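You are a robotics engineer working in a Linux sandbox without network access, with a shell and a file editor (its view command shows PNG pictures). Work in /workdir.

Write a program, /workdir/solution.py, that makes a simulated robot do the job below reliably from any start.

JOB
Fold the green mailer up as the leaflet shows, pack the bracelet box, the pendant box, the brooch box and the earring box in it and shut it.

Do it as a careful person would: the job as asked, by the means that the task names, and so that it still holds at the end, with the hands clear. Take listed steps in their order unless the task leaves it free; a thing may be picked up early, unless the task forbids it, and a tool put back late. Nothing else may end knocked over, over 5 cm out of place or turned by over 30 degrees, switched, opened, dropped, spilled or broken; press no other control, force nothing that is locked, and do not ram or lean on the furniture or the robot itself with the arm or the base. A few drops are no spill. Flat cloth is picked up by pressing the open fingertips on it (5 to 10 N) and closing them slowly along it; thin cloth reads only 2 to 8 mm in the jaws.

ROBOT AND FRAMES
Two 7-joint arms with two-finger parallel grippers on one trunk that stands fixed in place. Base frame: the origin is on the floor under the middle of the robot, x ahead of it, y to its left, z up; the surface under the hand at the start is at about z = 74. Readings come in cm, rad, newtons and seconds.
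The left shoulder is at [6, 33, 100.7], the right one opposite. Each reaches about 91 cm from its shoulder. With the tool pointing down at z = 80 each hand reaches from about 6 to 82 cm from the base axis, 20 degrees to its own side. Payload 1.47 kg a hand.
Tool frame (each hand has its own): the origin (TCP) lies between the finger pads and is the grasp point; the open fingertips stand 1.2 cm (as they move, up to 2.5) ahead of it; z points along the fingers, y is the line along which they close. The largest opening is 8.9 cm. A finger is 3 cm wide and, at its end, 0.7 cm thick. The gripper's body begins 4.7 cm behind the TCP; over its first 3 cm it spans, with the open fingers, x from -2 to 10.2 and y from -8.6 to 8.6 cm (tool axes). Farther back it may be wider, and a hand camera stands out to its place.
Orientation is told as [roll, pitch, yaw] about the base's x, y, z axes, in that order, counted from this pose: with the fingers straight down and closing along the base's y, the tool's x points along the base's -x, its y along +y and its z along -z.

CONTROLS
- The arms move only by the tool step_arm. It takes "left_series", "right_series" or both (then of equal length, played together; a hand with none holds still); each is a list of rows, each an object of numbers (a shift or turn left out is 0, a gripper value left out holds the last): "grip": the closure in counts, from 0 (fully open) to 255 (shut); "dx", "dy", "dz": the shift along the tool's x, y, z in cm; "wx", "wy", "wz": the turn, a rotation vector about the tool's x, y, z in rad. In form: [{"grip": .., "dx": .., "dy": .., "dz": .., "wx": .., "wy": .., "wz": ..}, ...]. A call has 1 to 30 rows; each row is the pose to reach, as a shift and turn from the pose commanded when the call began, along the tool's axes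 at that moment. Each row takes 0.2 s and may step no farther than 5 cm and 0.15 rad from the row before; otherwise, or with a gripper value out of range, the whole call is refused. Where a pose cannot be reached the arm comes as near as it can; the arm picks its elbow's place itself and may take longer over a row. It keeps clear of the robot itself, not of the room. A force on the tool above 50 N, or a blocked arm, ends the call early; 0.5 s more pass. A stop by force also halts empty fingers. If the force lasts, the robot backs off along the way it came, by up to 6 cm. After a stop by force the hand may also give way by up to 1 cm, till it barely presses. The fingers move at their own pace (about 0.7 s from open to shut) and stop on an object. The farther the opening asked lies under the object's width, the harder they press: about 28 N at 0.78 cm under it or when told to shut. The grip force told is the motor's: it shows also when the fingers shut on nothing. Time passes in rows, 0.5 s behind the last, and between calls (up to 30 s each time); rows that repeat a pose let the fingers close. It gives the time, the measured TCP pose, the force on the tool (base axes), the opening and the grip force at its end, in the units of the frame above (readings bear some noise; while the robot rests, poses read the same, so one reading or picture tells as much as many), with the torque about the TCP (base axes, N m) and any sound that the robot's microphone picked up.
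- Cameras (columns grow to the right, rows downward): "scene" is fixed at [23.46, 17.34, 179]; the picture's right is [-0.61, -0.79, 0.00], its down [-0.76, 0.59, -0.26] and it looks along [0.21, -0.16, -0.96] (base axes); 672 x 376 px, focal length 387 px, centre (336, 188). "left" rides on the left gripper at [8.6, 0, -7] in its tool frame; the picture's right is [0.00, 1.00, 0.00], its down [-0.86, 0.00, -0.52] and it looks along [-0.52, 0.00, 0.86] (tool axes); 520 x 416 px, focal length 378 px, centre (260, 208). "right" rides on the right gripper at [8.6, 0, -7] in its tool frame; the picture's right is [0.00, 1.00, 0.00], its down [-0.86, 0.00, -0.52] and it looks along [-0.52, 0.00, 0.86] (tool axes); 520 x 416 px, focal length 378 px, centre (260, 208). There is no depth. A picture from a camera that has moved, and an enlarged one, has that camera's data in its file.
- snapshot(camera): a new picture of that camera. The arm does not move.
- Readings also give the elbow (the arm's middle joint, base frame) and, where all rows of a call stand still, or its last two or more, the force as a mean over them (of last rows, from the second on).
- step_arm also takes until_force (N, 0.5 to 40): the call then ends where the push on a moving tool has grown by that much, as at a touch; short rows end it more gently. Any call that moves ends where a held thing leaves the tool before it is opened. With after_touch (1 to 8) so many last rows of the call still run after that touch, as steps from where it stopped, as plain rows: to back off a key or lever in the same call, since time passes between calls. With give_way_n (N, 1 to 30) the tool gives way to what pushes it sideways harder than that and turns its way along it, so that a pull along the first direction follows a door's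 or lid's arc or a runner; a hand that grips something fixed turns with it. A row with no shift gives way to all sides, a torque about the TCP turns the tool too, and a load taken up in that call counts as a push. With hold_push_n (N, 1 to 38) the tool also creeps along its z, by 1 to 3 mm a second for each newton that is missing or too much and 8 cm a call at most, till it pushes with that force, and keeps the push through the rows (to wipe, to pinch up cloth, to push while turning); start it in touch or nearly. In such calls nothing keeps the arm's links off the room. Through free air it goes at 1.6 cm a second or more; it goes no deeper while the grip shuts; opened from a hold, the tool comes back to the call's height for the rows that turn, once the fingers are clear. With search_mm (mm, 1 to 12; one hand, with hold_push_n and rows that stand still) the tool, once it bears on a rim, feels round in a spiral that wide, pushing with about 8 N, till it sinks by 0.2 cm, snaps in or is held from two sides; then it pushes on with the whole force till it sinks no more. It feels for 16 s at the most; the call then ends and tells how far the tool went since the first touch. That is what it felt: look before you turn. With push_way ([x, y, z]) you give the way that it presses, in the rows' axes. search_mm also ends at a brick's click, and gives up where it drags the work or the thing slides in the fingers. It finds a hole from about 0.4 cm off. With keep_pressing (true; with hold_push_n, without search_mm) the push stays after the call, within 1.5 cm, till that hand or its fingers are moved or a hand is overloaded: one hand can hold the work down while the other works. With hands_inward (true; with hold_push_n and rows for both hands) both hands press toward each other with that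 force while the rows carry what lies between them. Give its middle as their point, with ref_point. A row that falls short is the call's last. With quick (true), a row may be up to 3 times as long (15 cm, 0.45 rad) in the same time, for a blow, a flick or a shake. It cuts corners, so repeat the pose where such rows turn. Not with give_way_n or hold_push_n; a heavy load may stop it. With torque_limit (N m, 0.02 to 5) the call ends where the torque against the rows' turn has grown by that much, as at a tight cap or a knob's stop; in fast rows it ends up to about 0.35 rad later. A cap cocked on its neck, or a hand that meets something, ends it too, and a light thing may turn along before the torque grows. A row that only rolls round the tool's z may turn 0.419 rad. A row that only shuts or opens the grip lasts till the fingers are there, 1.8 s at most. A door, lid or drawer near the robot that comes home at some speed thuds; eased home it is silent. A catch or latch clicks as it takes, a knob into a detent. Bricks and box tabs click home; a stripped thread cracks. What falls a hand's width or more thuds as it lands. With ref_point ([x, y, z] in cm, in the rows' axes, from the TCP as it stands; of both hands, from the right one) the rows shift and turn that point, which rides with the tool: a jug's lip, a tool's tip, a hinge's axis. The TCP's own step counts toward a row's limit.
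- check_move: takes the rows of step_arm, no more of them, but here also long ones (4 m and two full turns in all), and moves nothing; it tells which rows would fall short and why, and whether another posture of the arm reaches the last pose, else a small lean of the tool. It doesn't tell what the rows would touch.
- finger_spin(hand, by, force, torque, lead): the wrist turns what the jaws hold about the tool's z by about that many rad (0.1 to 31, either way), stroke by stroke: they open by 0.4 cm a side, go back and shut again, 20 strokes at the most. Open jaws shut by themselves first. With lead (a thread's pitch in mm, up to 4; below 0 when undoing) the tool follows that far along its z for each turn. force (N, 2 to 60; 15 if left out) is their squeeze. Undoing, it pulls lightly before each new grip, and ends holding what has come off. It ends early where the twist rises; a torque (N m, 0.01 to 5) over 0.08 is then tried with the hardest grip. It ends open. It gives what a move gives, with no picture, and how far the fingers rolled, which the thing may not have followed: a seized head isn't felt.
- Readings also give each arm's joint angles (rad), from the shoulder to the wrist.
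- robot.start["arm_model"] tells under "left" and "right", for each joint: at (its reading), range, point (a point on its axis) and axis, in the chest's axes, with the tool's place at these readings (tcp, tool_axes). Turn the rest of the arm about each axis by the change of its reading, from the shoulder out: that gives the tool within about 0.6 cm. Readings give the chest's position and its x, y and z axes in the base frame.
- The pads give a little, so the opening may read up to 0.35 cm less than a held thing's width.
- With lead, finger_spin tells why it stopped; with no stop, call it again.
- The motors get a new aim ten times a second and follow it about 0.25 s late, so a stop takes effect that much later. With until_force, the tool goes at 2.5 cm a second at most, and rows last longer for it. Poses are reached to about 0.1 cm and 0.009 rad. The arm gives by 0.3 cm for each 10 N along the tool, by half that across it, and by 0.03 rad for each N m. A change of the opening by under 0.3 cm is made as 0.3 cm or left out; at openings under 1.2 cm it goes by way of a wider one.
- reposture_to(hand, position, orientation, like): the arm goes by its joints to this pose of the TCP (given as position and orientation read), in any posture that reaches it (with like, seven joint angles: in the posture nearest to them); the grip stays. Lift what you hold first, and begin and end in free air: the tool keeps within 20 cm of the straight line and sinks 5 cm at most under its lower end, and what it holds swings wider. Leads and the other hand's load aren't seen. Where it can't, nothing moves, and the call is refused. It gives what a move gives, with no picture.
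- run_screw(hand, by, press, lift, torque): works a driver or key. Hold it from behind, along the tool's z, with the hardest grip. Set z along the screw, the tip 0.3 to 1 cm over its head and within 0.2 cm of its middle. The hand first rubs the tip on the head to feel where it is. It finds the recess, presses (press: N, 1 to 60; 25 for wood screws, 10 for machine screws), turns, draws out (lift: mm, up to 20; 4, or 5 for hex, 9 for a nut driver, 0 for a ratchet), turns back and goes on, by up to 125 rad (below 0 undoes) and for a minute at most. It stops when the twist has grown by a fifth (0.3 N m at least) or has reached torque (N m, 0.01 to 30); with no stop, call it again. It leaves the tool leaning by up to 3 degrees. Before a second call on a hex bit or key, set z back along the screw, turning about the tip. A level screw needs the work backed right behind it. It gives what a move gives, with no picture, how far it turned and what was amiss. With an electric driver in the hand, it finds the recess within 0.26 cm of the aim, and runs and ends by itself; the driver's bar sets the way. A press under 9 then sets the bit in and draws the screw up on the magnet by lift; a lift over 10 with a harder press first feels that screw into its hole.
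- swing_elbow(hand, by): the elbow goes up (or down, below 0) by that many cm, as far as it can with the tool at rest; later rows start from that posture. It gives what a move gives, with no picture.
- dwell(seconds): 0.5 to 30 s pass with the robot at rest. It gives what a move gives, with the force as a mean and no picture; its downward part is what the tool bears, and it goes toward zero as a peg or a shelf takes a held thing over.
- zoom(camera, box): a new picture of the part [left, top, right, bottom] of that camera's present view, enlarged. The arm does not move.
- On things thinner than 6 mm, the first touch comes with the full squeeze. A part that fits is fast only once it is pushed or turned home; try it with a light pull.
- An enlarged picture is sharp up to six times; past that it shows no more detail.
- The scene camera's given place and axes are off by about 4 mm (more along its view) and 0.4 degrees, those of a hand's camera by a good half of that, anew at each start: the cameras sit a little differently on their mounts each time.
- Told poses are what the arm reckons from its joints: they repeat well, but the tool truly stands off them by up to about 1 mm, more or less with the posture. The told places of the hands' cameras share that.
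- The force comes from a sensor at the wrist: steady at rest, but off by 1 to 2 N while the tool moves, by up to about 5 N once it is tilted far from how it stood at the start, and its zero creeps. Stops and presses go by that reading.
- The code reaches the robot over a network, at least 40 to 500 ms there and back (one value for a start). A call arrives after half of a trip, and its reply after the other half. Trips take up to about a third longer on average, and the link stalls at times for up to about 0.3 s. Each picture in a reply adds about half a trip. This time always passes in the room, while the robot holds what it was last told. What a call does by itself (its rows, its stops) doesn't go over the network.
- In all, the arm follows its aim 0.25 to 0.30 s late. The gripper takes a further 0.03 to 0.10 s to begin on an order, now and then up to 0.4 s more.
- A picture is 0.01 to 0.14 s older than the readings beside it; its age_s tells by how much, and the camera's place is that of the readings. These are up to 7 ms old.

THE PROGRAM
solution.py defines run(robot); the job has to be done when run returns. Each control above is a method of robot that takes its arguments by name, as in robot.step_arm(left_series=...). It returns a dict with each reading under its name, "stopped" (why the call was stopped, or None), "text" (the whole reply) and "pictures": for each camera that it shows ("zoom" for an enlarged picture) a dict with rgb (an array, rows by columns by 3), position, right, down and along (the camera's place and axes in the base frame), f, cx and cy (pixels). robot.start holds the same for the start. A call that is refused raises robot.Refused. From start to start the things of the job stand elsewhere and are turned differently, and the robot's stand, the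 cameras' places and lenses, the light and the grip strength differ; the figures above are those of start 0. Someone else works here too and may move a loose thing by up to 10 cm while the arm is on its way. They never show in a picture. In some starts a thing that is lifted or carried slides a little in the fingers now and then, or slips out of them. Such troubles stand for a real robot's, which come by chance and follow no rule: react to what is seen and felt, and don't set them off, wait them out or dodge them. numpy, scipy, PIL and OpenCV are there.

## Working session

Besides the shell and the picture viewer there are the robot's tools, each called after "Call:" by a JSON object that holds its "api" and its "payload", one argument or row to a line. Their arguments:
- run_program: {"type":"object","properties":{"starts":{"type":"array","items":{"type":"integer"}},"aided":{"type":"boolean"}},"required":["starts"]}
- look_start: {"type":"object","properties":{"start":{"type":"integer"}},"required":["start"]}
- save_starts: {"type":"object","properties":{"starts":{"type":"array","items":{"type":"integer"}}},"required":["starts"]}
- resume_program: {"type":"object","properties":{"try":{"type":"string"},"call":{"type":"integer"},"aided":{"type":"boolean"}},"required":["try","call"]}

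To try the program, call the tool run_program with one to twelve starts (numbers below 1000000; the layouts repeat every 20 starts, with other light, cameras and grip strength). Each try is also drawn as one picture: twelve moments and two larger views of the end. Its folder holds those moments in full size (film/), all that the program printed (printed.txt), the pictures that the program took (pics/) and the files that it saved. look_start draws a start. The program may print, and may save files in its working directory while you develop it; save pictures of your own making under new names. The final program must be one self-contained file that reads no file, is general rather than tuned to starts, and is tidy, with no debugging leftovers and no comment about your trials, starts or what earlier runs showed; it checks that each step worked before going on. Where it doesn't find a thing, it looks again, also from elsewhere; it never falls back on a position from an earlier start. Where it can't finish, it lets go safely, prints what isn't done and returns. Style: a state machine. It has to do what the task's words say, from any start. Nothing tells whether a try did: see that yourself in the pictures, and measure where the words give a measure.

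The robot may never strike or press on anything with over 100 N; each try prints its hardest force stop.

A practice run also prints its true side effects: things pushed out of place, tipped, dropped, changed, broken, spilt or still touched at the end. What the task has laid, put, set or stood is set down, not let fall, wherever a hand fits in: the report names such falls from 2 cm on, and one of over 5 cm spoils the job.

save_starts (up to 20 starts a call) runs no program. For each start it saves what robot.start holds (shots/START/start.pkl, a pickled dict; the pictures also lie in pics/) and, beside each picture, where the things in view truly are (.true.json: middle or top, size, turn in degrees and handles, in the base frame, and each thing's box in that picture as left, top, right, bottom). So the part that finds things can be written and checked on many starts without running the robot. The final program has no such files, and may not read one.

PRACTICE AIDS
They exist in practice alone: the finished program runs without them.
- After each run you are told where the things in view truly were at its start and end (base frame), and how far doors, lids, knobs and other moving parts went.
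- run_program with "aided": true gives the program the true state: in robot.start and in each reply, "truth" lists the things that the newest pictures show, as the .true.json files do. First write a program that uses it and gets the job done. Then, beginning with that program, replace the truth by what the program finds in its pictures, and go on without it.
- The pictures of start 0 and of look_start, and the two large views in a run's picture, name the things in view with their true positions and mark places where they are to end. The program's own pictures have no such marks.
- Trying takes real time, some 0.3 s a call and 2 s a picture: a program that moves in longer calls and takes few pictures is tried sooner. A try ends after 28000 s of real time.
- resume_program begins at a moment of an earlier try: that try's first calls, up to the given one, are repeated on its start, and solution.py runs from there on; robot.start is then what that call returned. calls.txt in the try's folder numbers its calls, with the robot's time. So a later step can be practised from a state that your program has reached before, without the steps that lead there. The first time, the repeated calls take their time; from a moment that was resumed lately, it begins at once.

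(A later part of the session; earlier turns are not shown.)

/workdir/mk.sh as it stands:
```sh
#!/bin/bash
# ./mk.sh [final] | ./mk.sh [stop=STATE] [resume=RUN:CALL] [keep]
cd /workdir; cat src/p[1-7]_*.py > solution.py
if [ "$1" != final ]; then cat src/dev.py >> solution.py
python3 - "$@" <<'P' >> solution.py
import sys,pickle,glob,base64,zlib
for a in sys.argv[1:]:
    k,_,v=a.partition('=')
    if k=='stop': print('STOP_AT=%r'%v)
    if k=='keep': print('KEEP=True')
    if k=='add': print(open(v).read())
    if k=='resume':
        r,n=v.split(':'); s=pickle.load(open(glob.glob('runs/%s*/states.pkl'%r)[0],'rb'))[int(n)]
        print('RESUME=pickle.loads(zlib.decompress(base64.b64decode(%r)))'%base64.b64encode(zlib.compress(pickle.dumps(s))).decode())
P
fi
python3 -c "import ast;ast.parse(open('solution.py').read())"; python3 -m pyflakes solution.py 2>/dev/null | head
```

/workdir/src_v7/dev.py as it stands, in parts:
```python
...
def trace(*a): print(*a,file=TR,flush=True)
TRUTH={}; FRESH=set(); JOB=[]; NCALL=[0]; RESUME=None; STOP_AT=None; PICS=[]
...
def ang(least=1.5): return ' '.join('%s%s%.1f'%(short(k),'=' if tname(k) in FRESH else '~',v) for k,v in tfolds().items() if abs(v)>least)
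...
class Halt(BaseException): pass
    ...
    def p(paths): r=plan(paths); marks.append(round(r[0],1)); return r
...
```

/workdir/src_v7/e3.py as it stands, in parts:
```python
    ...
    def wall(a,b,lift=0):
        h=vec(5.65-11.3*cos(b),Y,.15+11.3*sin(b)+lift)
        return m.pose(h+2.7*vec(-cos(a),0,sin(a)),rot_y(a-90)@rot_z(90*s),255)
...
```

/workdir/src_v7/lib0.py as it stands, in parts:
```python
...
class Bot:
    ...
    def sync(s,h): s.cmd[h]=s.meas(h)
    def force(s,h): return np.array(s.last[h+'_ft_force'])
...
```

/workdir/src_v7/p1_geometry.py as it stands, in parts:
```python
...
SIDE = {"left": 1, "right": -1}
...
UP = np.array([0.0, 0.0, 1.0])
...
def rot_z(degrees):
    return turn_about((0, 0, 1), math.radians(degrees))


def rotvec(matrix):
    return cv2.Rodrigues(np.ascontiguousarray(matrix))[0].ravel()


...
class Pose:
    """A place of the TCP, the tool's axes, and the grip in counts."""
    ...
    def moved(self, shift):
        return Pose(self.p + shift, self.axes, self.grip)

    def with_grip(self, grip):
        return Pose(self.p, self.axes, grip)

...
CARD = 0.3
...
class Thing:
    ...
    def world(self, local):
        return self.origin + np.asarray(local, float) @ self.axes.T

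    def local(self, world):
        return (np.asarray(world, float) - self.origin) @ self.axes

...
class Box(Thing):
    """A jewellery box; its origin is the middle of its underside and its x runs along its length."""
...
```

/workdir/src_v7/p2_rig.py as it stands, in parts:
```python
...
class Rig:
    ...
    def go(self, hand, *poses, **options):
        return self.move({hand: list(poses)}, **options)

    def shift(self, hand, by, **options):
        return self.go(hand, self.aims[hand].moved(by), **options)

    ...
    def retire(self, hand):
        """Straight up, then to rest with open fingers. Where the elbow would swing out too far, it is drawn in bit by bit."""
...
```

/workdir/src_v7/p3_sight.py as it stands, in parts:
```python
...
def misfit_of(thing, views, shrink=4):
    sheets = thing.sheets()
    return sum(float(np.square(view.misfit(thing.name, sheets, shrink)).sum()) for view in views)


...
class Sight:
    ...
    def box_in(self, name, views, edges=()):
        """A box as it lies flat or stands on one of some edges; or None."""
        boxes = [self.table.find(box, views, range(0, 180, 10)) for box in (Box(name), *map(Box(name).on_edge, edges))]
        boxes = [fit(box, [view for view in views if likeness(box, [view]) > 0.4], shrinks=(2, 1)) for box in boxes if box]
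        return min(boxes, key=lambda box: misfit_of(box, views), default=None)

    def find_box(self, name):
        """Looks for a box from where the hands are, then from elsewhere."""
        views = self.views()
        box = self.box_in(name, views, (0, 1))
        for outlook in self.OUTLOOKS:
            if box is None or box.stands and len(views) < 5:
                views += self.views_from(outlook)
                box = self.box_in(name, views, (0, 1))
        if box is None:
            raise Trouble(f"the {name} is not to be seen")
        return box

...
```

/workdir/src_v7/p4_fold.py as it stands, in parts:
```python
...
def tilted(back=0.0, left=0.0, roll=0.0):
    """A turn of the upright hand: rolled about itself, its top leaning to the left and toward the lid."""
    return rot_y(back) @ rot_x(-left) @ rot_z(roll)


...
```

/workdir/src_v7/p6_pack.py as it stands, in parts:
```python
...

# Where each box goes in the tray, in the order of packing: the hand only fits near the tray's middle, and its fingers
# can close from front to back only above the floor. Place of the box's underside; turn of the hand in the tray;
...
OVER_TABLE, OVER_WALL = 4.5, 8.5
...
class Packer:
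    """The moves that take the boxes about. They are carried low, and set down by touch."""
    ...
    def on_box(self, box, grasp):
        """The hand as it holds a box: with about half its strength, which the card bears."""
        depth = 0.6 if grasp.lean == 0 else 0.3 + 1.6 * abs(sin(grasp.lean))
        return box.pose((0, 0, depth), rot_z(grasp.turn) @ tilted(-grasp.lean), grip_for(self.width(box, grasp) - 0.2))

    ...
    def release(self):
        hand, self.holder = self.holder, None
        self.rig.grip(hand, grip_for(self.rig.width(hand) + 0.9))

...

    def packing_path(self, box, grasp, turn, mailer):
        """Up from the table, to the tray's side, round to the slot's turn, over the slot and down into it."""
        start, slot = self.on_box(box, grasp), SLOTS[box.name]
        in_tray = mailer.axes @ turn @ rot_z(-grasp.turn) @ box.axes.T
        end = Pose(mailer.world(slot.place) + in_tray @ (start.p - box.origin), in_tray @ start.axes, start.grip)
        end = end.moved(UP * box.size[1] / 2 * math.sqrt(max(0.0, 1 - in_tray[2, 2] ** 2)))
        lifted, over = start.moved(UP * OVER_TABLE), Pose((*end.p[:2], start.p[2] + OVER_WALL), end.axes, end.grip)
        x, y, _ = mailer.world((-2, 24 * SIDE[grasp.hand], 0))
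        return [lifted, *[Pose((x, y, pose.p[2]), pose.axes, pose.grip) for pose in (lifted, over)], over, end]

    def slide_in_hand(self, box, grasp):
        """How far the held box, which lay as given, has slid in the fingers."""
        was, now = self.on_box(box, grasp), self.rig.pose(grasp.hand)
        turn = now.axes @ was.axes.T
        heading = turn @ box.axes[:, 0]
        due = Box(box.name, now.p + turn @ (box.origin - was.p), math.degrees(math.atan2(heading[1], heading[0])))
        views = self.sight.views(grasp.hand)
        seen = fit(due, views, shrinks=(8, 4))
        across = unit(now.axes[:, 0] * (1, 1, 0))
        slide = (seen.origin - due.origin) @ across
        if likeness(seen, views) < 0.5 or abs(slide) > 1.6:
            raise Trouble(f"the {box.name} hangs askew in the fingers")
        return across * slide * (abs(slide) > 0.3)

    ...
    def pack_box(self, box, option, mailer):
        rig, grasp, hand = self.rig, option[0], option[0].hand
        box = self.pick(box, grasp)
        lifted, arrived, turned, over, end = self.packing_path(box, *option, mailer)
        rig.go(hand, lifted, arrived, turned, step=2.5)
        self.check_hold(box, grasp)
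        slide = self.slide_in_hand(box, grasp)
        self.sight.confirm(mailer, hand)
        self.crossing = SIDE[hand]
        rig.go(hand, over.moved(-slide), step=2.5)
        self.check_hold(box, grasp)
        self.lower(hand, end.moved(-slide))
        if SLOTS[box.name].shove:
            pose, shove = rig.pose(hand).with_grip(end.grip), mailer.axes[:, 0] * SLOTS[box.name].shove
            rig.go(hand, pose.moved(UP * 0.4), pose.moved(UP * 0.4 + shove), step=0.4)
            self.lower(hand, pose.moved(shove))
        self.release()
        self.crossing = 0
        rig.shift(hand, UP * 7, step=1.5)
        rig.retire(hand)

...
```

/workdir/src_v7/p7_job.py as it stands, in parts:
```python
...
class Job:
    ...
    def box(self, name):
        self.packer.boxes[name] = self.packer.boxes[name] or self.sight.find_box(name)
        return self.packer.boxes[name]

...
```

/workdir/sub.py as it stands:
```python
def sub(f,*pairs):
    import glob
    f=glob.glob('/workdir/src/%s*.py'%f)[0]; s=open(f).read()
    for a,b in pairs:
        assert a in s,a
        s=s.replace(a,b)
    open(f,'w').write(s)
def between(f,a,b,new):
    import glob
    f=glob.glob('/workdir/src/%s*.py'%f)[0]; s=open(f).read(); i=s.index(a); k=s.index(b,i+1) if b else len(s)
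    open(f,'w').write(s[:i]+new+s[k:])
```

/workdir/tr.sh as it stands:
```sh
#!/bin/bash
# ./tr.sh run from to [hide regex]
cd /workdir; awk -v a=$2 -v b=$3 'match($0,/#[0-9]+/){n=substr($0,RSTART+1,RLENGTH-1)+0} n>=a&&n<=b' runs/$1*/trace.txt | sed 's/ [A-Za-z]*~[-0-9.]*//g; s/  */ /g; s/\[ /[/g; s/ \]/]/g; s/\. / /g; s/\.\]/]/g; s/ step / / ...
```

```bash
cd /workdir && cat > ed.py <<'EOF'
exec(open('sub.py').read())
sub('p3',('''        """A box as it lies flat or stands on one of some edges; or None."""''','''        """A box as it lies flat or, if that looks clearly better, stands on one of some edges; or None."""'''),
('key=lambda box: misfit_of(box, views), default=None','key=lambda box: misfit_of(box, views) + 20 * box.stands, default=None'),
('''        """Looks for a box from where the hands are, then from elsewhere."""''','''        """Looks for a box from where the hands are, then from elsewhere; seen aslant, a flat box may seem to stand."""'''),
('box is None or box.stands and len(views) < 5','box is None or box.stands'))
between('p6','# Where each box goes','Grasp =','''# Where each box goes in the tray, in the order of packing. The hand only fits near the tray's middle, and its fingers
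# can close from front to back only above the floor, so the bracelet box is set down on one end.
# Place of the box's underside; turns of the box in the tray, as those of an upright hand; turns of the hand on the box
# (0: closing across its width); lean of the hand toward its camera; how far the box is shoved toward the back wall.
Slot = collections.namedtuple("Slot", "place turns grips lean shove")
SLOTS = {
    "bracelet box": Slot((-1.5, 0, CARD), [tilted(-5, 0, roll) @ tilted(14) for roll in (90, -90)], (0, 180), 14, 0),
    "pendant box": Slot((1.9, 0, CARD), [tilted()], (90, -90), 22, 2.1),
    "brooch box": Slot((-1.5, -3.15, CARD + Box.height), [tilted()], (90, -90), 0, 0),
    "earring box": Slot((-1.5, 3.4, CARD + Box.height), [tilted()], (0, 90, 180, -90), 0, 0),
}
''')
between('p6','    def packing_path','    def slide_in_hand','''    def packing_path(self, box, grasp, turn, mailer):
        """Up from the table, to the tray's side, round to the slot's heading, over the slot and down into it."""
        start, slot = self.on_box(box, grasp), SLOTS[box.name]
        in_tray = mailer.axes @ turn @ rot_z(-grasp.turn) @ box.axes.T
        end = Pose(mailer.world(slot.place) + in_tray @ (start.p - box.origin), in_tray @ start.axes, start.grip)
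        end = end.moved(UP * (np.abs(in_tray @ box.axes)[2, :2] @ box.size / 2))
        lifted, over = start.moved(UP * OVER_TABLE), Pose((*end.p[:2], start.p[2] + OVER_WALL), end.axes, end.grip)
        beside = (*mailer.world((-2, 24 * SIDE[grasp.hand], 0))[:2], lifted.p[2])
        return [lifted, *[Pose(beside, rot_z(yaw) @ start.axes, start.grip) for yaw in (0, heading(in_tray))], over, end]

''')
sub('p6',('''        heading = turn @ box.axes[:, 0]
        due = Box(box.name, now.p + turn @ (box.origin - was.p), math.degrees(math.atan2(heading[1], heading[0])))
''','''        due = Box(box.name, now.p + turn @ (box.origin - was.p), heading(turn @ box.axes))
'''),
('''        self.lower(hand, end.moved(-slide))
        if SLOTS[box.name].shove:
            pose, shove = rig.pose(hand).with_grip(end.grip), mailer.axes[:, 0] * SLOTS[box.name].shove
            rig.go(hand, pose.moved(UP * 0.4), pose.moved(UP * 0.4 + shove), step=0.4)
            self.lower(hand, pose.moved(shove))
''','''        shove = mailer.axes[:, 0] * SLOTS[box.name].shove
        if shove.any():
            self.lower(hand, end.moved(UP * (Box.height + 0.8) - slide))
            rig.shift(hand, shove, step=0.4)
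        self.lower(hand, end.moved(shove - slide))
'''))
sub('p1',('def rotvec(','''def heading(axes):
    return math.degrees(math.atan2(axes[1, 0], axes[0, 0]))


def rotvec('''))
EOF
python3 ed.py; grep -n "heading" src/p*.py; cat > src/x_exp.py <<'EOF'

_lw=Packer.lower
def lower(self,hand,pose):
    j=JOB[0]; m=j.folder.mailer
    if self.crossing and 'bracelet box' not in j.done:
        rig=self.rig; rig.go(hand,pose.moved(UP*1.2),step=0.5)
        for dz in (0.9,0.6,0.3,0,-0.3,-0.6):
            rig.go(hand,pose.moved(UP*dz),pose.moved(UP*dz),pose.moved(UP*dz)); t=TRUTH['bracelet box']; trace('   box',m.local(t['centre']),t['tilt'])
            if np.linalg.norm(rig.force(hand))>8: break
        rig.go(hand,pose)
        return
    _lw(self,hand,pose)
Packer.lower=lower
EOF
./mk.sh stop=lid_flaps resume=079_start26:288 add=src/x_exp.py; grep -n "snapshot" runs/079_start26/calls.txt | sed -n '50,70p' | tr '\n' ';'; head -3 runs/080_start26/calls.txt; ls runs/080_start26/pics | head -5
```

```text
src/p1_geometry.py:63:def heading(axes):
src/p6_pack.py:164:        """Up from the table, to the tray's side, round to the slot's heading, over the slot and down into it."""
src/p6_pack.py:171:        return [lifted, *[Pose(beside, rot_z(yaw) @ start.axes, start.grip) for yaw in (0, heading(in_tray))], over, end]
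src/p6_pack.py:177:        due = Box(box.name, now.p + turn @ (box.origin - was.p), heading(turn @ box.axes))
221:221 459.6 s snapshot;224:224 473.3 s snapshot;225:225 473.4 s snapshot;253:253 542.1 s snapshot;254:254 542.2 s snapshot;255:255 542.4 s snapshot;258:258 559.1 s snapshot;259:259 559.2 s snapshot;286:286 621.1 s snapshot;287:287 621.3 s snapshot;288:288 621.4 s snapshot;292:292 635.3 s snapshot;302:302 651.2 s snapshot;303:303 651.4 s snapshot;304:304 651.5 s snapshot;308:308 661.9 s snapshot;313:313 668.6 s snapshot;314:314 668.8 s snapshot;315:315 669.0 s snapshot;324:324 689.6 s snapshot;325:325 689.8 s snapshot;1 1.1 s step_arm
2 6.7 s reposture_to
3 7.7 s step_arm
348_left.json
348_left.png
349_right.json
349_right.png
350_scene.json
```

Call:
{"api": "resume_program", "payload": {
  "try": "079_start26",
  "call": 288,
  "aided": true
}}

```text
start 26: the program ran to its end; ended at 833 s after 131 calls; force stops 0; side effects: none; picture: runs/087_start26/film.png
truly, at the start (base frame, cm): green mailer middle [39.0, 2.3, 74.1], turned -92.0 degrees; bracelet box middle [52.2, 25.2, 74.8], turned -113.0 degrees; green mailer inside top [39.4, 2.3, 74.3], turned -92.0 degrees; pendant box middle [38.7, -37.1, 74.8], turned 85.0 degrees; brooch box middle [57.8, -30.3, 74.8], turned -21.0 degrees; earring box middle [28.7, 32.6, 74.8], turned 171.0 degrees; green mailer left wall top middle [39.5, 18.4, 74.1], turned to 0.0 degrees (shut 90.0, open 0.0); green mailer left outer wall middle [39.4, 15.1, 74.1], turned to -0.0 degrees (shut 90.0, open 0.0); green mailer left inner wall middle [39.6, 21.6, 74.1], turned to 0.0 degrees (shut 90.0, open 0.0); green mailer left back ear middle [47.9, 14.0, 74.1], turned to 0.0 degrees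 (shut 90.0, open 0.0); green mailer left front ear middle [30.9, 14.6, 74.1], turned to -0.0 degrees (shut 90.0, open 0.0); green mailer left lid wing middle [56.5, 12.6, 74.1], turned to 0.0 degrees (shut 90.0, open 0.0); green mailer back wall middle [47.6, 2.0, 74.1], turned to -0.0 degrees (shut 90.0, open 0.0); green mailer front wall middle [30.4, 2.6, 74.1], turned to 0.0 degrees (shut 90.0, open 0.0); green mailer lid middle [56.0, 1.8, 74.1], turned to -0.0 degrees (shut 90.0, open 0.0); green mailer right inner wall middle [38.4, -17.0, 74.1], turned to 0.0 degrees (shut 90.0, open 0.0)
truly, at the end (base frame, cm): green mailer middle [44.5, 0.0, 74.1], turned -90.0 degrees; bracelet box middle [43.0, 0.0, 75.1], turned -90.0 degrees; green mailer inside top [44.9, 0.0, 74.3], turned -90.0 degrees; pendant box middle [47.7, 0.2, 75.1], turned 90.0 degrees; brooch box middle [43.2, -3.1, 76.8], turned 90.0 degrees; earring box middle [43.1, 3.4, 76.8], turned 91.0 degrees; green mailer right lid wing middle [50.3, -10.8, 85.6], turned to 0.1 degrees (shut 90.0, open 0.0); green mailer left lid wing middle [50.3, 10.9, 85.6], turned to 0.2 degrees (shut 90.0, open 0.0); green mailer right wall top middle [44.5, -9.5, 80.1], turned to 90.4 degrees (shut 90.0, open 0.0); green mailer left wall top middle [44.5, 9.6, 80.1], turned to 88.5 degrees (shut 90.0, open 0.0); green mailer tuck flap middle [50.3, 0.0, 93.6], turned to 1.0 degrees (shut 90.0, open 0.0); green mailer right outer wall middle [44.5, -9.8, 77.1], turned to 89.5 degrees (shut 90.0, open 0.0); green mailer left outer wall middle [44.5, 9.9, 77.1], turned to 89.5 degrees (shut 90.0, open 0.0); green mailer right front ear middle [41.3, -9.5, 77.0], turned to 89.5 degrees (shut 90.0, open 0.0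); green mailer left front ear middle [41.3, 9.5, 77.0], turned to 89.5 degrees (shut 90.0, open 0.0); green mailer right inner wall middle [44.5, -9.1, 77.1], turned to 88.9 degrees (shut 90.0, open 0.0)
truly, parts that move: green mailer left wall top turns from 90 (shut) to 0 (open) degrees: 0 at the start, 0 to 98.9 on the way, 88.5 at the end; green mailer left outer wall turns from 90 (shut) to 0 (open) degrees: -0 at the start, -0 to 90.5 on the way, 89.5 at the end; green mailer left inner wall turns from 90 (shut) to 0 (open) degrees: 0 at the start, 0 to 109.6 on the way, 90.8 at the end; green mailer left back ear turns from 90 (shut) to 0 (open) degrees: 0 at the start, -29.4 to 144.4 on the way, 89.5 at the end; green mailer left front ear turns from 90 (shut) to 0 (open) degrees: -0 at the start, -26.3 to 150.2 on the way, 89.5 at the end; green mailer left lid wing turns from 90 (shut) to 0 (open) degrees: 0 at the start, 0 to 0.2 on the way, 0.2 at the end; green mailer back wall turns from 90 (shut) to 0 (open) degrees: -0 at the start, -0 to 149.5 on the way, 89.3 at the end; green mailer front wall turns from 90 (shut) to 0 (open) degrees: 0 at the start, 0 to 148.9 on the way, 89.3 at the end
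```

```bash
cd /workdir && cat runs/087*/log.txt; ./tr.sh 087 295 345 "[LR][a-z]*|tu" | cut -c1-130
```

```text
PACK #288 t621
   seen [43.8  0.1  0.3] L0.92 err [0.1 0.1 0.3] li 0(0)
   put bra [52. 35.] [-1.58 -0.06  1.1 ] -1
PACK #316 t660
   seen [43.8  0.   0.3] L0.92 err [0.1 0.  0.3] li 0(0)
   in True
PACK #319 t660
   seen [43.8  0.   0.3] L0.92 err [0.1 0.  0.3] li 0(0)
   marks -inf
   marks -inf
   marks -inf
   marks -inf
   marks -inf
   marks -inf
   marks -inf
   marks -inf
   marks -inf
   marks -inf
   put pen [ 39. -37.] [  3.71 -23.56   0.8 ] -5
PACK #333 t687
   seen [43.8  0.   0.3] L0.92 err [0.1 0.  0.3] li 0(0)
   in False
   put pen [ 48. -24.] [3.94 0.14 1.1 ] -0
PACK #356 t726
   seen [44.6  0.   0.5] L0.92 err [0.1 0.  0.5] li 0(0)
   in True
PACK #359 t726
   seen [44.6  0.   0.5] L0.92 err [0.1 0.  0.5] li 0(0)
   put bro [ 58. -33.] [-1.39 -3.03  2.8 ] -0
PACK #378 t764
   seen [44.6  0.   0.5] L0.92 err [0.1 0.  0.5] li 0(0)
   in True
PACK #381 t764
   seen [44.6  0.   0.5] L0.92 err [0.1 0.  0.5] li 0(0)
   put ear [29. 33.] [ 3.31 22.83  0.8 ] -9
PACK #395 t797
   seen [44.6  0.1  0.5] L0.92 err [0.1 0.1 0.5] li 0(0)
   in False
   put ear [48. 23.] [-1.47  3.36  2.8 ] 1
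PACK #416 t832
   seen [44.6  0.1  0.4] L0.92 err [0.1 0.1 0.4] li 0(0)
   in True
END #419 t832 real 192 cpu 31 fr=89.4 ba~89.4 Lfe=89.5 Lbe~89.5 Lo=89.5 Lt=88.5 Li~90.8 Rfe=89.5 Rbe~89.5 Ro=89.5 Rt=90.4 Ri=88.9
 #296 l 4 [8.17 33.75 3.35] F [-0.7 0.7 0.1] w6.07 | [-0.08 -0.07 0.1] -0 fr=89.4 ba=89.2
 like pick bra 0.95
 #298 l 5 [8.45 34.26 0.98] F [-0.2 0.3 0.1] w6.07 until=5 | [-0.08 -0.07 0.1] -0 fr=89.4 ba=89.2
 #299 l 2 [8.47 34.36 0.65] F [-0.2 0.3 0.3] w3.96 | [-0.08 -0.07 0.1] -0 fr=89.4 ba=89.2
 #300 l 11 [-2 24.6 5.24] F [-0.8 0.4 -0.1] w3.96 | [-0.08 -0.07 0.1] -0 fr=89.2 ba=89.2
 MOVED #300 bracelet box [52.2, 34.5, 74.9] [41.7, 24.7, 79.4]
 like slide_in_hand bra 0.94
 slide [0 0 0]
 #304 l 10 [-1.62 0.1 9.21] F [-0.3 0.4 -0.2] w3.96 | [-0.08 -0.07 0.1] -0 fr=89.2 ba=89.2
 MOVED #304 bracelet box [41.7, 24.6, 79.4] [42.2, 0.2, 83.4]
 #305 l 11 [-1.66 0.14 3.7] F [-0.5 0.7 0.3] w3.96 | [-0.08 -0.07 0.1] -0 fr=89.2 ba=89.2
 MOVED #305 bracelet box [42.2, 0.2, 83.4] [42.2, 0.2, 77.9]
 #306 l 3 [-1.66 0.16 3.39] F [-0.5 0.8 0.2] w3.96 | [-0.08 -0.07 0.1] -0 fr=89.2 ba=89.2
 box [-1.57 0.14 3.6] 15
 #307 l 3 [-1.65 0.12 3.07] F [-0.4 0.8 0.4] w3.96 | [-0.08 -0.07 0.1] -0 fr=89.2 ba=89.2
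 box [-1.57 0.14 3.3] 15
 #308 l 3 [-1.69 0.19 2.84] F [-0.5 0.3 0.5] w3.96 | [-0.08 -0.07 0.1] -0 fr=89.2 ba=89.2
 box [-1.57 0.24 3] 15
 #309 l 3 [-1.68 0.18 2.54] F [0.1 0.6 0.1] w3.96 | [-0.08 -0.07 0.1] -0 fr=89.2 ba=89.2
 box [-1.57 0.24 2.7] 15
 #310 l 3 [-1.64 0.15 2.37] F [-0.9 0.5 3.3] w3.96 | [-0.08 -0.07 0.1] -0 fr=89.2 ba=89.2
 box [-1.57 0.14 2.6] 14
 #311 l 3 [-1.64 0.05 2.09] F [-0.2 -1 3.7] w3.91 | [-0.08 -0.07 0.1] -0 fr=89.2 ba=89.2
 box [-1.57 0.14 2.3] 12
 #312 l 1 [-1.71 0.16 2.48] F [-0.6 0.7 0.2] w3.91 | [-0.08 -0.07 0.1] -0 fr=89.2 ba=89.2
 #313 l 1 [-1.7 0.16 2.55] F [-0.4 0.6 0.5] w4.49 | [-0.08 -0.07 0.1] -0 fr=89.2 ba=89.2
 MOVED #313 bracelet box [42.1, 0.3, 76.7] [42.2, 0.0, 75.1]
 #314 l 5 [-1.66 0.21 9.57] F [-0.3 0.5 0.3] w4.49 | [-0.08 -0.07 0.1] -0 fr=89.2 ba=89.2
 #315 l 5 [-1.73 0.15 25.77] F [-0.1 0.5 0.3] w8.88 | [-0.08 -0.07 0.1] -0 fr=89.2 ba=89.2
 #316 repo l 0 [-1.67 28.96 27.75] F [-0.5 0.4 0.4] w8.88 | [-0.08 -0.07 0.1] -0 fr=89.4 ba=89.4
 put bra [52 35] [-1.58 -0.06 1.1] -1
PACK #316 t660
 seen [43.8 0 0.3] L0.92 err [0.1 0 0.3] li 0(0)
 truth fr=89.4
 in True
PACK #319 t660
 seen [43.8 0 0.3] L0.92 err [0.1 0 0.3] li 0(0)
 truth fr=89.4
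 marks -inf 1.1
 marks 0.4
 marks -inf 1.2
 marks -inf
 marks -inf
 marks -inf
 marks -inf
 marks -inf
 marks 0.4
 marks -inf
 marks -inf
 marks -inf
 marks -inf
 marks -inf
 marks -inf 0.8
 marks 0.5
 marks 1.2
 #320 repo r 0 [-4.26 -37.36 25.76] F [-0.1 -0.6 0] w8.88 | [-0.07 -0.04 0.1] -0 fr=89.4 ba=89.4
 #321 r 6 [-4.22 -37.29 14.76] F [-0 -0.1 0.2] w8.88 | [-0.07 -0.04 0.1] -0 fr=89.4
 #322 r 3 [-5.2 -37.11 9.8] F [0.3 -0.7 0.3] w8.88 | [-0.07 -0.04 0.1] -0 fr=89.4 ba=89.4
 box pendant box 1 [38.7 -37.1 84.9] err [0 -0 -0.1]
 #324 r 4 [-5.26 -37.11 3.49] F [-0 -0.5 0.2] w6.48 | [-0.07 -0.04 0.1] -0 fr=89.4 ba=89.4
 like pick pen 0.98
 #326 r 5 [-5.22 -37.13 1.06] F [-0.1 -0.4 0.3] w6.48 until=5 | [-0.07 -0.04 0.1] -0 fr=89.4 ba=89.4
 #327 r 2 [-5.22 -37.12 0.7] F [-0 -0.4 0.4] w4.32 | [-0.07 -0.04 0.1] -0 fr=89.4 ba=89.4
 #328 r 14 [3.65 -23.54 2.38] F [-0.3 -0.6 0.1] w4.32 | [-0.07 -0.04 0.1] -0 fr=89.2 ba=89.2
 MOVED #328 pendant box [38.7, -37.1, 74.9] [47.5, -23.4, 76.5]
 #329 r 5 [3.75 -23.63 0.69] F [0.2 -0.8 0.1] w4.32 until=6 | [-0.07 -0.04 0.1] -0 fr=89.2 ba=89.2
 MOVED #329 pendant box [47.5, -23.4, 76.5] [47.6, -23.5, 74.9]
 #330 r 1 [3.75 -23.63 0.75] F [0.2 -0.8 0.1] w4.87 | [-0.07 -0.04 0.1] -0 fr=89.2 ba=89.2
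 #331 r 3 [3.7 -23.55 6.8] F [-0 -0.5 -0.1] w4.87 | [-0.07 -0.04 0.1] -0 fr=89.2 ba=89.2
 #332 r 6 [3.71 -23.51 25.72] F [-0.2 -0.9 0.3] w8.88 | [-0.07 -0.04 0.1] -0 fr=89.4 ba=89.4
 #333 repo r 0 [-1.92 -29.1 27.77] F [0.1 -0.4 0.2] w8.88 | [-0.07 -0.04 0.1] -0 fr=89.4
 put pen [39 -37] [3.71 -23.56 0.8] -5
PACK #333 t687
 seen [43.8 0 0.3] L0.92 err [0.1 0 0.3] li 0(0)
 truth fr=89.4
 in False
 box pendant box 3 [47.7 -23.5 85] err [0.1 -0 -0]
 marks -inf 1.1
 #337 repo r 0 [0.47 -23.36 25.84] F [-0.1 -0.4 0] w8.88 | [-0.06 -0.04 0.1] -0 fr=89.4 ba=89.4
 #338 r 6 [0.44 -23.26 14.18] F [-0.1 -0.3 0.4] w8.88 | [-0.06 -0.04 0.1] -0 fr=89.4 ba=89.2
 #339 r 2 [0.46 -23.27 9.12] F [-0.1 -0.6 0] w8.88 | [-0.06 -0.04 0.1] -0 fr=89.2 ba=89.2
 box pendant box 1 [47.6 -23.6 84.7] err [0 -0.1 -0.3]
 #341 r 4 [2.51 -23.52 3.95] F [0.2 -0.2 -0.1] w8.57 | [-0.06 -0.04 0.1] -0 fr=89.2 ba=89.2
 like pick pen 1.00
 #343 r 5 [3.46 -23.64 1.62] F [-0.2 -0.2 0.2] w8.57 until=5 | [-0.06 -0.04 0.1] -0 fr=89.2 ba=89.2
 #344 r 2 [3.68 -23.6 0.99] F [-0.3 -0.2 0.8] w6.12 | [-0.06 -0.04 0.1] -0 fr=89.2 ba=89.2
 #345 r 5 [-1.31 -23.95 5.47] F [-0.2 -0.4 0.4] w6.12 | [-0.06 -0.04 0.1] -0 fr=89.2 ba=89.2
 MOVED #345 pendant box [47.6, -23.5, 74.9] [42.6, -23.9, 79.3]
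 like slide_in_hand pen 1.00
 slide [0 0 0]
```

```bash
cd /workdir && cat > src/x_exp.py <<'EOF'

_lw=Packer.lower
def lower(self,hand,pose):
    j=JOB[0]; m=j.folder.mailer
    rig=self.rig; rig.go(hand,pose.moved(UP*0.3),step=0.5)
    for dz in (-0.3,-0.6,-0.8,-1.0,-1.2,-1.4,-1.6):
        rig.go(hand,pose.moved(UP*dz),pose.moved(UP*dz),pose.moved(UP*dz)); t=TRUTH['bracelet box']; trace('   box',m.local(t['centre']),t['tilt'],ang(0.2))
        if np.linalg.norm(rig.force(hand))>9: break
    self.release(); rig.shift(hand,UP*7,step=1.5); rig.retire(hand)
    raise Halt()
Packer.lower=lower
EOF
./mk.sh stop=lid_flaps resume=079_start26:288 add=src/x_exp.py
```

```text
(no output)
```

Call:
{"api": "resume_program", "payload": {
  "try": "079_start26",
  "call": 288,
  "aided": true
}}

```text
start 26: the program ran to its end; ended at 662 s after 28 calls; force stops 0; side effects: none; picture: runs/088_start26/film.png
truly, at the start (base frame, cm): green mailer middle [39.0, 2.3, 74.1], turned -92.0 degrees; bracelet box middle [52.2, 25.2, 74.8], turned -113.0 degrees; green mailer inside top [39.4, 2.3, 74.3], turned -92.0 degrees; pendant box middle [38.7, -37.1, 74.8], turned 85.0 degrees; brooch box middle [57.8, -30.3, 74.8], turned -21.0 degrees; earring box middle [28.7, 32.6, 74.8], turned 171.0 degrees; green mailer left wall top middle [39.5, 18.4, 74.1], turned to 0.0 degrees (shut 90.0, open 0.0); green mailer left outer wall middle [39.4, 15.1, 74.1], turned to -0.0 degrees (shut 90.0, open 0.0); green mailer left inner wall middle [39.6, 21.6, 74.1], turned to 0.0 degrees (shut 90.0, open 0.0); green mailer left back ear middle [47.9, 14.0, 74.1], turned to 0.0 degrees (shut 90.0, open 0.0); green mailer left front ear middle [30.9,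 14.6, 74.1], turned to -0.0 degrees (shut 90.0, open 0.0); green mailer left lid wing middle [56.5, 12.6, 74.1], turned to 0.0 degrees (shut 90.0, open 0.0); green mailer back wall middle [47.6, 2.0, 74.1], turned to -0.0 degrees (shut 90.0, open 0.0); green mailer front wall middle [30.4, 2.6, 74.1], turned to 0.0 degrees (shut 90.0, open 0.0); green mailer lid middle [56.0, 1.8, 74.1], turned to -0.0 degrees (shut 90.0, open 0.0); green mailer right inner wall middle [38.4, -17.0, 74.1], turned to 0.0 degrees (shut 90.0, open 0.0)
truly, at the end (base frame, cm): green mailer middle [43.4, 0.1, 74.1], turned -90.0 degrees; bracelet box middle [42.0, 0.2, 75.1], turned -89.0 degrees; green mailer inside top [43.8, 0.1, 74.3], turned -90.0 degrees; pendant box middle [38.7, -37.1, 74.8], turned 85.0 degrees; brooch box middle [58.0, -33.0, 74.8], turned -21.0 degrees; earring box middle [28.7, 32.6, 74.8], turned 171.0 degrees; green mailer left lid wing middle [49.2, 11.0, 85.6], turned to 0.2 degrees (shut 90.0, open 0.0); green mailer right lid wing middle [49.1, -10.8, 85.6], turned to 0.1 degrees (shut 90.0, open 0.0); green mailer left wall top middle [43.4, 9.7, 80.1], turned to 88.5 degrees (shut 90.0, open 0.0); green mailer right wall top middle [43.3, -9.4, 80.1], turned to 90.4 degrees (shut 90.0, open 0.0); green mailer tuck flap middle [49.2, 0.1, 93.6], turned to 1.0 degrees (shut 90.0, open 0.0); green mailer left outer wall middle [43.4, 10.0, 77.1], turned to 89.5 degrees (shut 90.0, open 0.0); green mailer right outer wall middle [43.3, -9.7, 77.1], turned to 89.5 degrees (shut 90.0, open 0.0); green mailer left front ear middle [40.2, 9.7, 77.0], turned to 89.5 degrees (shut 90.0, open 0.0); green mailer left inner wall middle [43.4, 9.3, 77.2], turned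 to 90.8 degrees (shut 90.0, open 0.0); green mailer left back ear middle [46.6, 9.6, 77.0], turned to 89.5 degrees (shut 90.0, open 0.0)
truly, parts that move: green mailer left wall top turns from 90 (shut) to 0 (open) degrees: 0 at the start, 0 to 88.5 on the way, 88.5 at the end; green mailer left outer wall turns from 90 (shut) to 0 (open) degrees: -0 at the start, -0 to 89.5 on the way, 89.5 at the end; green mailer left inner wall turns from 90 (shut) to 0 (open) degrees: 0 at the start, 0 to 90.8 on the way, 90.8 at the end; green mailer left back ear turns from 90 (shut) to 0 (open) degrees: 0 at the start, 0 to 89.5 on the way, 89.5 at the end; green mailer left front ear turns from 90 (shut) to 0 (open) degrees: -0 at the start, -0 to 89.5 on the way, 89.5 at the end; green mailer left lid wing turns from 90 (shut) to 0 (open) degrees: 0 at the start, 0 to 0.2 on the way, 0.2 at the end; green mailer back wall turns from 90 (shut) to 0 (open) degrees: -0 at the start, -0 to 89.3 on the way, 89.3 at the end; green mailer front wall turns from 90 (shut) to 0 (open) degrees: 0 at the start, 0 to 89.3 on the way, 89.3 at the end
```

```bash
cd /workdir && ./tr.sh 088 305 345 "[LR][a-z]*|tu" | cut -c1-130
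```

```text
 #305 l 13 [-1.68 0.21 2.81] F [-0.4 0.5 0] w3.91 | [-0.07 -0.05 0.1] -0 fr=89.2 ba=89.2
 MOVED #305 bracelet box [42.1, 0.2, 83.3] [42.1, 0.3, 76.9]
 #306 l 3 [-1.67 0.21 2.4] F [-0.4 1 2.9] w3.91 | [-0.07 -0.05 0.1] -0 fr=89.2 ba=89.2
 box [-1.57 0.16 2.5] 14 fr=89.2 ba=89.2
 #307 l 3 [-1.55 0.06 1.84] F [0.2 -0.8 3.1] w3.96 | [-0.07 0.05 0.1] -0 fr=89.2 ba=89.2
 box [-1.47 0.06 2] 9 fr=89.2 ba=89.2
 #308 l 3 [-1.61 0.08 1.65] F [0.3 -1 3.3] w3.96 | [-0.07 0.05 0.1] -0 fr=89.2 ba=89.2
 box [-1.57 0.16 1.8] 7 fr=89.2 ba=89.2
 #309 l 3 [-1.6 0.05 1.46] F [0.1 -0.2 3.2] w3.96 | [-0.07 0.05 0.1] -0 fr=89.3 ba=89.2
 box [-1.57 0.16 1.7] 5 fr=89.3 ba=89.2
 #310 l 3 [-1.6 0.05 1.32] F [0.4 -1 3.4] w3.96 | [-0.07 0.05 0.1] -0 fr=89.3 ba=89.2
 box [-1.57 0.16 1.6] 4 fr=89.3 ba=89.2
 #311 l 3 [-1.59 0.06 1.13] F [0.3 -0.2 5.2] w3.96 | [-0.07 0.05 0.1] -0 fr=89.3 ba=89.3
 box [-1.57 0.16 1.4] 3 fr=89.3 ba=89.3
 #312 l 3 [-1.55 0.09 1.01] F [-1.1 2.4 7.7] w3.96 | [-0.07 0.05 0.1] -0 fr=89.3 ba=89.3
 box [-1.47 0.16 1.3] 3 fr=89.3 ba=89.3
 #313 l 1 [-1.59 0.12 1.05] F [-0.5 1.2 0.2] w4.49 | [-0.37 0.05 0.1] -0 fr=89.3 ba=89.3
 #314 l 5 [-1.61 0.1 7.82] F [-0.2 0.6 0] w4.49 | [-0.37 0.05 0.1] -0 fr=89.3 ba=89.3
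 #315 l 6 [-1.71 0.24 25.75] F [-0.1 0.5 0.2] w8.88 | [-0.37 0.05 0.1] -0 fr=89.3 ba=89.3
 #316 repo l 0 [-1.7 28.93 27.78] F [-0.2 0.5 0.3] w8.88 | [-0.37 0.05 0.1] -0 fr=89.4 ba=89.4
END #316 t662 real 31 cpu 3 fr=89.4 ba=89.4
```

```bash
cd /workdir && cat > src/x_exp.py <<'EOF'

def lower(self,hand,pose):
    j=JOB[0]; m=j.folder.mailer
    rig=self.rig; rig.go(hand,pose.moved(UP*-1.5),step=0.4)
    self.release(); rig.sync(hand); base=rig.aims[hand]
    roll=90 if np.linalg.norm(m.pose((0,0,0),tilted(0,0,90),0).axes-base.axes)<1 else -90
    for lean,x in ((-5,-1.5),(-8,-0.9),(-2.5,-1.7),(0,-2.1)):
        trace('   lean',lean)
        for dx,z in ((0,3),(0,1.0),(-1.2,1.0),(1.2,1.0),(0,1.0),(0,3)):
            rig.go(hand,m.pose((x+dx,0,z),tilted(lean,0,roll),base.grip),step=0.3)
    rig.shift(hand,UP*7,step=1.5); rig.retire(hand)
    raise Halt()
Packer.lower=lower
EOF
./mk.sh stop=lid_flaps resume=079_start26:288 add=src/x_exp.py
```

```text
(no output)
```

Call:
{"api": "resume_program", "payload": {
  "try": "079_start26",
  "call": 288,
  "aided": true
}}

```text
start 26: the program ran to its end; ended at 697 s after 46 calls; force stops 0; side effects: none; picture: runs/089_start26/film.png
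truly, at the start (base frame, cm): green mailer middle [39.0, 2.3, 74.1], turned -92.0 degrees; bracelet box middle [52.2, 25.2, 74.8], turned -113.0 degrees; green mailer inside top [39.4, 2.3, 74.3], turned -92.0 degrees; pendant box middle [38.7, -37.1, 74.8], turned 85.0 degrees; brooch box middle [57.8, -30.3, 74.8], turned -21.0 degrees; earring box middle [28.7, 32.6, 74.8], turned 171.0 degrees; green mailer left wall top middle [39.5, 18.4, 74.1], turned to 0.0 degrees (shut 90.0, open 0.0); green mailer left outer wall middle [39.4, 15.1, 74.1], turned to -0.0 degrees (shut 90.0, open 0.0); green mailer left inner wall middle [39.6, 21.6, 74.1], turned to 0.0 degrees (shut 90.0, open 0.0); green mailer left back ear middle [47.9, 14.0, 74.1], turned to 0.0 degrees (shut 90.0, open 0.0); green mailer left front ear middle [30.9, 14.6, 74.1], turned to -0.0 degrees (shut 90.0, open 0.0); green mailer left lid wing middle [56.5, 12.6, 74.1], turned to 0.0 degrees (shut 90.0, open 0.0); green mailer back wall middle [47.6, 2.0, 74.1], turned to -0.0 degrees (shut 90.0, open 0.0); green mailer front wall middle [30.4, 2.6, 74.1], turned to 0.0 degrees (shut 90.0, open 0.0); green mailer lid middle [56.0, 1.8, 74.1], turned to -0.0 degrees (shut 90.0, open 0.0); green mailer right inner wall middle [38.4, -17.0, 74.1], turned to 0.0 degrees (shut 90.0, open 0.0)
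truly, at the end (base frame, cm): green mailer middle [43.5, -0.3, 74.1], turned -89.0 degrees; bracelet box middle [42.7, -0.2, 75.1], turned -88.0 degrees; green mailer inside top [43.9, -0.3, 74.3], turned -89.0 degrees; pendant box middle [38.7, -37.1, 74.8], turned 85.0 degrees; brooch box middle [58.0, -33.0, 74.8], turned -21.0 degrees; earring box middle [28.7, 32.6, 74.8], turned 171.0 degrees; green mailer right lid wing middle [49.6, -11.1, 85.6], turned to 0.1 degrees (shut 90.0, open 0.0); green mailer left lid wing middle [49.2, 10.6, 85.6], turned to 0.2 degrees (shut 90.0, open 0.0); green mailer right wall top middle [43.6, -9.9, 80.1], turned to 90.4 degrees (shut 90.0, open 0.0); green mailer left wall top middle [43.3, 9.2, 80.1], turned to 88.5 degrees (shut 90.0, open 0.0); green mailer tuck flap middle [49.8, -0.2, 93.6], turned to 1.0 degrees (shut 90.0, open 0.0); green mailer right outer wall middle [43.6, -10.2, 77.1], turned to 89.5 degrees (shut 90.0, open 0.0); green mailer left outer wall middle [43.3, 9.5, 77.1], turned to 89.5 degrees (shut 90.0, open 0.0); green mailer left front ear middle [40.1, 9.1, 77.0], turned to 89.5 degrees (shut 90.0, open 0.0); green mailer left inner wall middle [43.3, 8.8, 77.2], turned to 90.8 degrees (shut 90.0, open 0.0); green mailer left back ear middle [46.5, 9.2, 77.0], turned to 89.5 degrees (shut 90.0, open 0.0)
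truly, parts that move: green mailer left wall top turns from 90 (shut) to 0 (open) degrees: 0 at the start, 0 to 88.5 on the way, 88.5 at the end; green mailer left outer wall turns from 90 (shut) to 0 (open) degrees: -0 at the start, -0 to 89.5 on the way, 89.5 at the end; green mailer left inner wall turns from 90 (shut) to 0 (open) degrees: 0 at the start, 0 to 90.8 on the way, 90.8 at the end; green mailer left back ear turns from 90 (shut) to 0 (open) degrees: 0 at the start, 0 to 89.5 on the way, 89.5 at the end; green mailer left front ear turns from 90 (shut) to 0 (open) degrees: -0 at the start, -0 to 89.5 on the way, 89.5 at the end; green mailer left lid wing turns from 90 (shut) to 0 (open) degrees: 0 at the start, 0 to 0.2 on the way, 0.2 at the end; green mailer back wall turns from 90 (shut) to 0 (open) degrees: -0 at the start, -0 to 89.4 on the way, 89 at the end; green mailer front wall turns from 90 (shut) to 0 (open) degrees: 0 at the start, 0 to 90.2 on the way, 89.3 at the end
```

```bash
cd /workdir && ./tr.sh 089 305 345 "[LR][a-z]*|tu" | cut -c1-130
```

```text
 #305 l 21 [-1.46 0.05 1.22] F [-0.1 -0.6 3.5] w3.96 | [-0.07 0.15 0.1] -0 fr=89.2 ba=89.2
 MOVED #305 bracelet box [42.2, 0.2, 83.3] [42.4, 0.2, 75.5]
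 #306 l 1 [-1.53 0.15 1.11] F [0.1 0.5 1.6] w4.49 | [-0.37 0.15 0.1] 1 fr=89.2 ba=89.2
 lean -5
 #307 l 7 [-1.62 -0 2.9] F [-0.3 0.7 0.4] w4.49 | [-0.37 0.15 0.1] 1 fr=89.2 ba=89.2
 #308 l 7 [-1.47 -0.06 1.12] F [1.1 1.3 4.2] w4.49 | [-0.37 0.05 0.2] 1 fr=89.2 ba=89.2
 #309 l 4 [-2.67 -0.02 1.03] F [1.4 1 3.5] w4.44 | [-1.47 -0.14 0.3] -0 fr=89.2 ba=89.2
 #310 l 8 [-0.34 -0 0.9] F [-0.2 0.9 0.3] w4.49 | [0.43 -0.05 0.1] -0 fr=89.2 ba=89.1
 MOVED #310 green mailer [42.3, -0.1, 74.3] [44.2, 0.0, 74.1]
 MOVED #310 bracelet box [41.1, 0.0, 75.3] [43.2, 0.0, 75.1]
 #311 l 4 [-1.59 -0.02 0.97] F [1 1.1 3.4] w4.49 | [-0.57 -0.05 0.2] 1 fr=89.2 ba=89.1
 #312 l 7 [-1.58 -0.09 2.94] F [-0.3 0.4 0.2] w4.49 | [-0.67 -0.05 0.1] -0 fr=89.2 ba=89.1
 lean -8
 #313 l 2 [-0.99 -0.08 2.9] F [-0.6 0.5 0.3] w4.49 | [-0.67 -0.05 0.2] 1 fr=89.2 ba=89.1
 #314 l 7 [-0.87 -0.25 1.64] F [-1.5 0.9 13] w4.63 | [-0.07 -0.15 0.1] -0 fr=89.1 ba=89.3
 #315 l 4 [-1.79 -0.21 1.64] F [2.5 0.4 10.9] w4.61 | [-0.87 -0.25 0.1] 1 fr=88.2 ba=89.3
 #316 l 8 [0.05 -0.31 1.53] F [-5.7 1.2 12.9] w4.73 | [0.53 -0.35 0.1] -0 fr=90.2 ba=89.3
 MOVED #316 bracelet box [42.3, -0.1, 75.1] [43.9, -0.2, 75.1]
 #317 l 4 [-0.03 -0.26 1.66] F [-0.5 1.5 3] w4.61 | [0.43 -0.25 0.1] -0 fr=90.0 ba=89.3
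 STOP #317 stopped in row 3 (left hand): the held thing left the tool; the commanded pose is now the 
 #318 l 4 [-0.43 -0.22 1.59] F [4.3 0.4 10.8] w4.56 | [0.23 -0.25 0.1] -0 fr=89.8 ba=89.3
 #319 l 7 [-0.97 -0.01 2.83] F [-0.3 0.7 0.1] w4.49 | [-0.07 -0.15 0.1] -0 fr=89.7 ba=89.3
 lean -2.5
 #320 l 2 [-1.8 -0.05 2.82] F [-0.2 0.2 0.3] w4.49 | [-0.07 -0.15 0.1] -0 fr=89.7 ba=89.3
 #321 l 7 [-1.2 -0.09 1.61] F [2.1 2.9 11.9] w4.63 | [-0.17 -0.15 0.1] -0 fr=89.7 ba=89.4
 #322 l 4 [-2.25 -0.23 1.7] F [4.8 1.1 11.7] w4.51 | [-0.77 -0.35 0.1] -0 fr=88.2 ba=89.4
 #323 l 8 [-0.54 -0.26 1.32] F [-3.3 0.2 7.8] w4.68 | [-0.17 -0.35 0.2] -0 fr=89.2 ba=86.8 li=-5.4
 #324 l 4 [-1.23 -0.26 1.56] F [3 0.5 11.4] w4.63 | [-0.17 -0.35 0.1] -0 fr=89.2 ba=88.9
 #325 l 7 [-1.74 -0.01 2.84] F [0 0.5 0.1] w4.49 | [-0.17 -0.25 0.1] -0 fr=89.3 ba=89.0
 lean 0
 #326 l 2 [-2.11 -0.06 2.89] F [-0.5 0.4 0.6] w4.49 | [-0.17 -0.25 0.1] -0 fr=89.3 ba=89.0
 #327 l 7 [-1.49 -0.08 1.63] F [2.6 3 12.8] w4.68 | [-0.17 -0.25 0.1] -0 fr=89.3 ba=89.0
 #328 l 4 [-2.71 -0.28 1.71] F [3 1 12.7] w4.63 | [-1.07 -0.44 0.1] -0 fr=89.1 ba=89.1
 #329 l 8 [-0.94 -0.19 1.18] F [-2.9 0.7 6.4] w4.63 | [-0.17 -0.45 0.2] 1 fr=89.2 ba=86.8 li=-4.6
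 #330 l 4 [-1.62 -0.14 1.46] F [3.3 1.1 8.7] w4.68 | [-0.27 -0.45 0.1] 1 fr=89.3 ba=88.9
 #331 l 7 [-2.15 0.01 2.87] F [-0.1 0.4 0.4] w4.49 | [-0.27 -0.35 0.1] 1 fr=89.3 ba=89.0
 #332 l 5 [-2.12 -0.02 9.85] F [-0.3 0.8 0.3] w4.49 | [-0.27 -0.35 0.1] 1 fr=89.3 ba=89.0
 #333 l 5 [-2.12 0.04 25.81] F [-0.1 0.5 0.3] w8.88 | [-0.27 -0.35 0.1] 1 fr=89.3 ba=89.0
 #334 repo l 0 [-1.66 28.98 27.81] F [-0.4 0.6 0.4] w8.88 | [-0.27 -0.35 0.1] 1 fr=89.4 ba=88.9
END #334 t697 real 106 cpu 3 fr=89.4 ba=88.9
```

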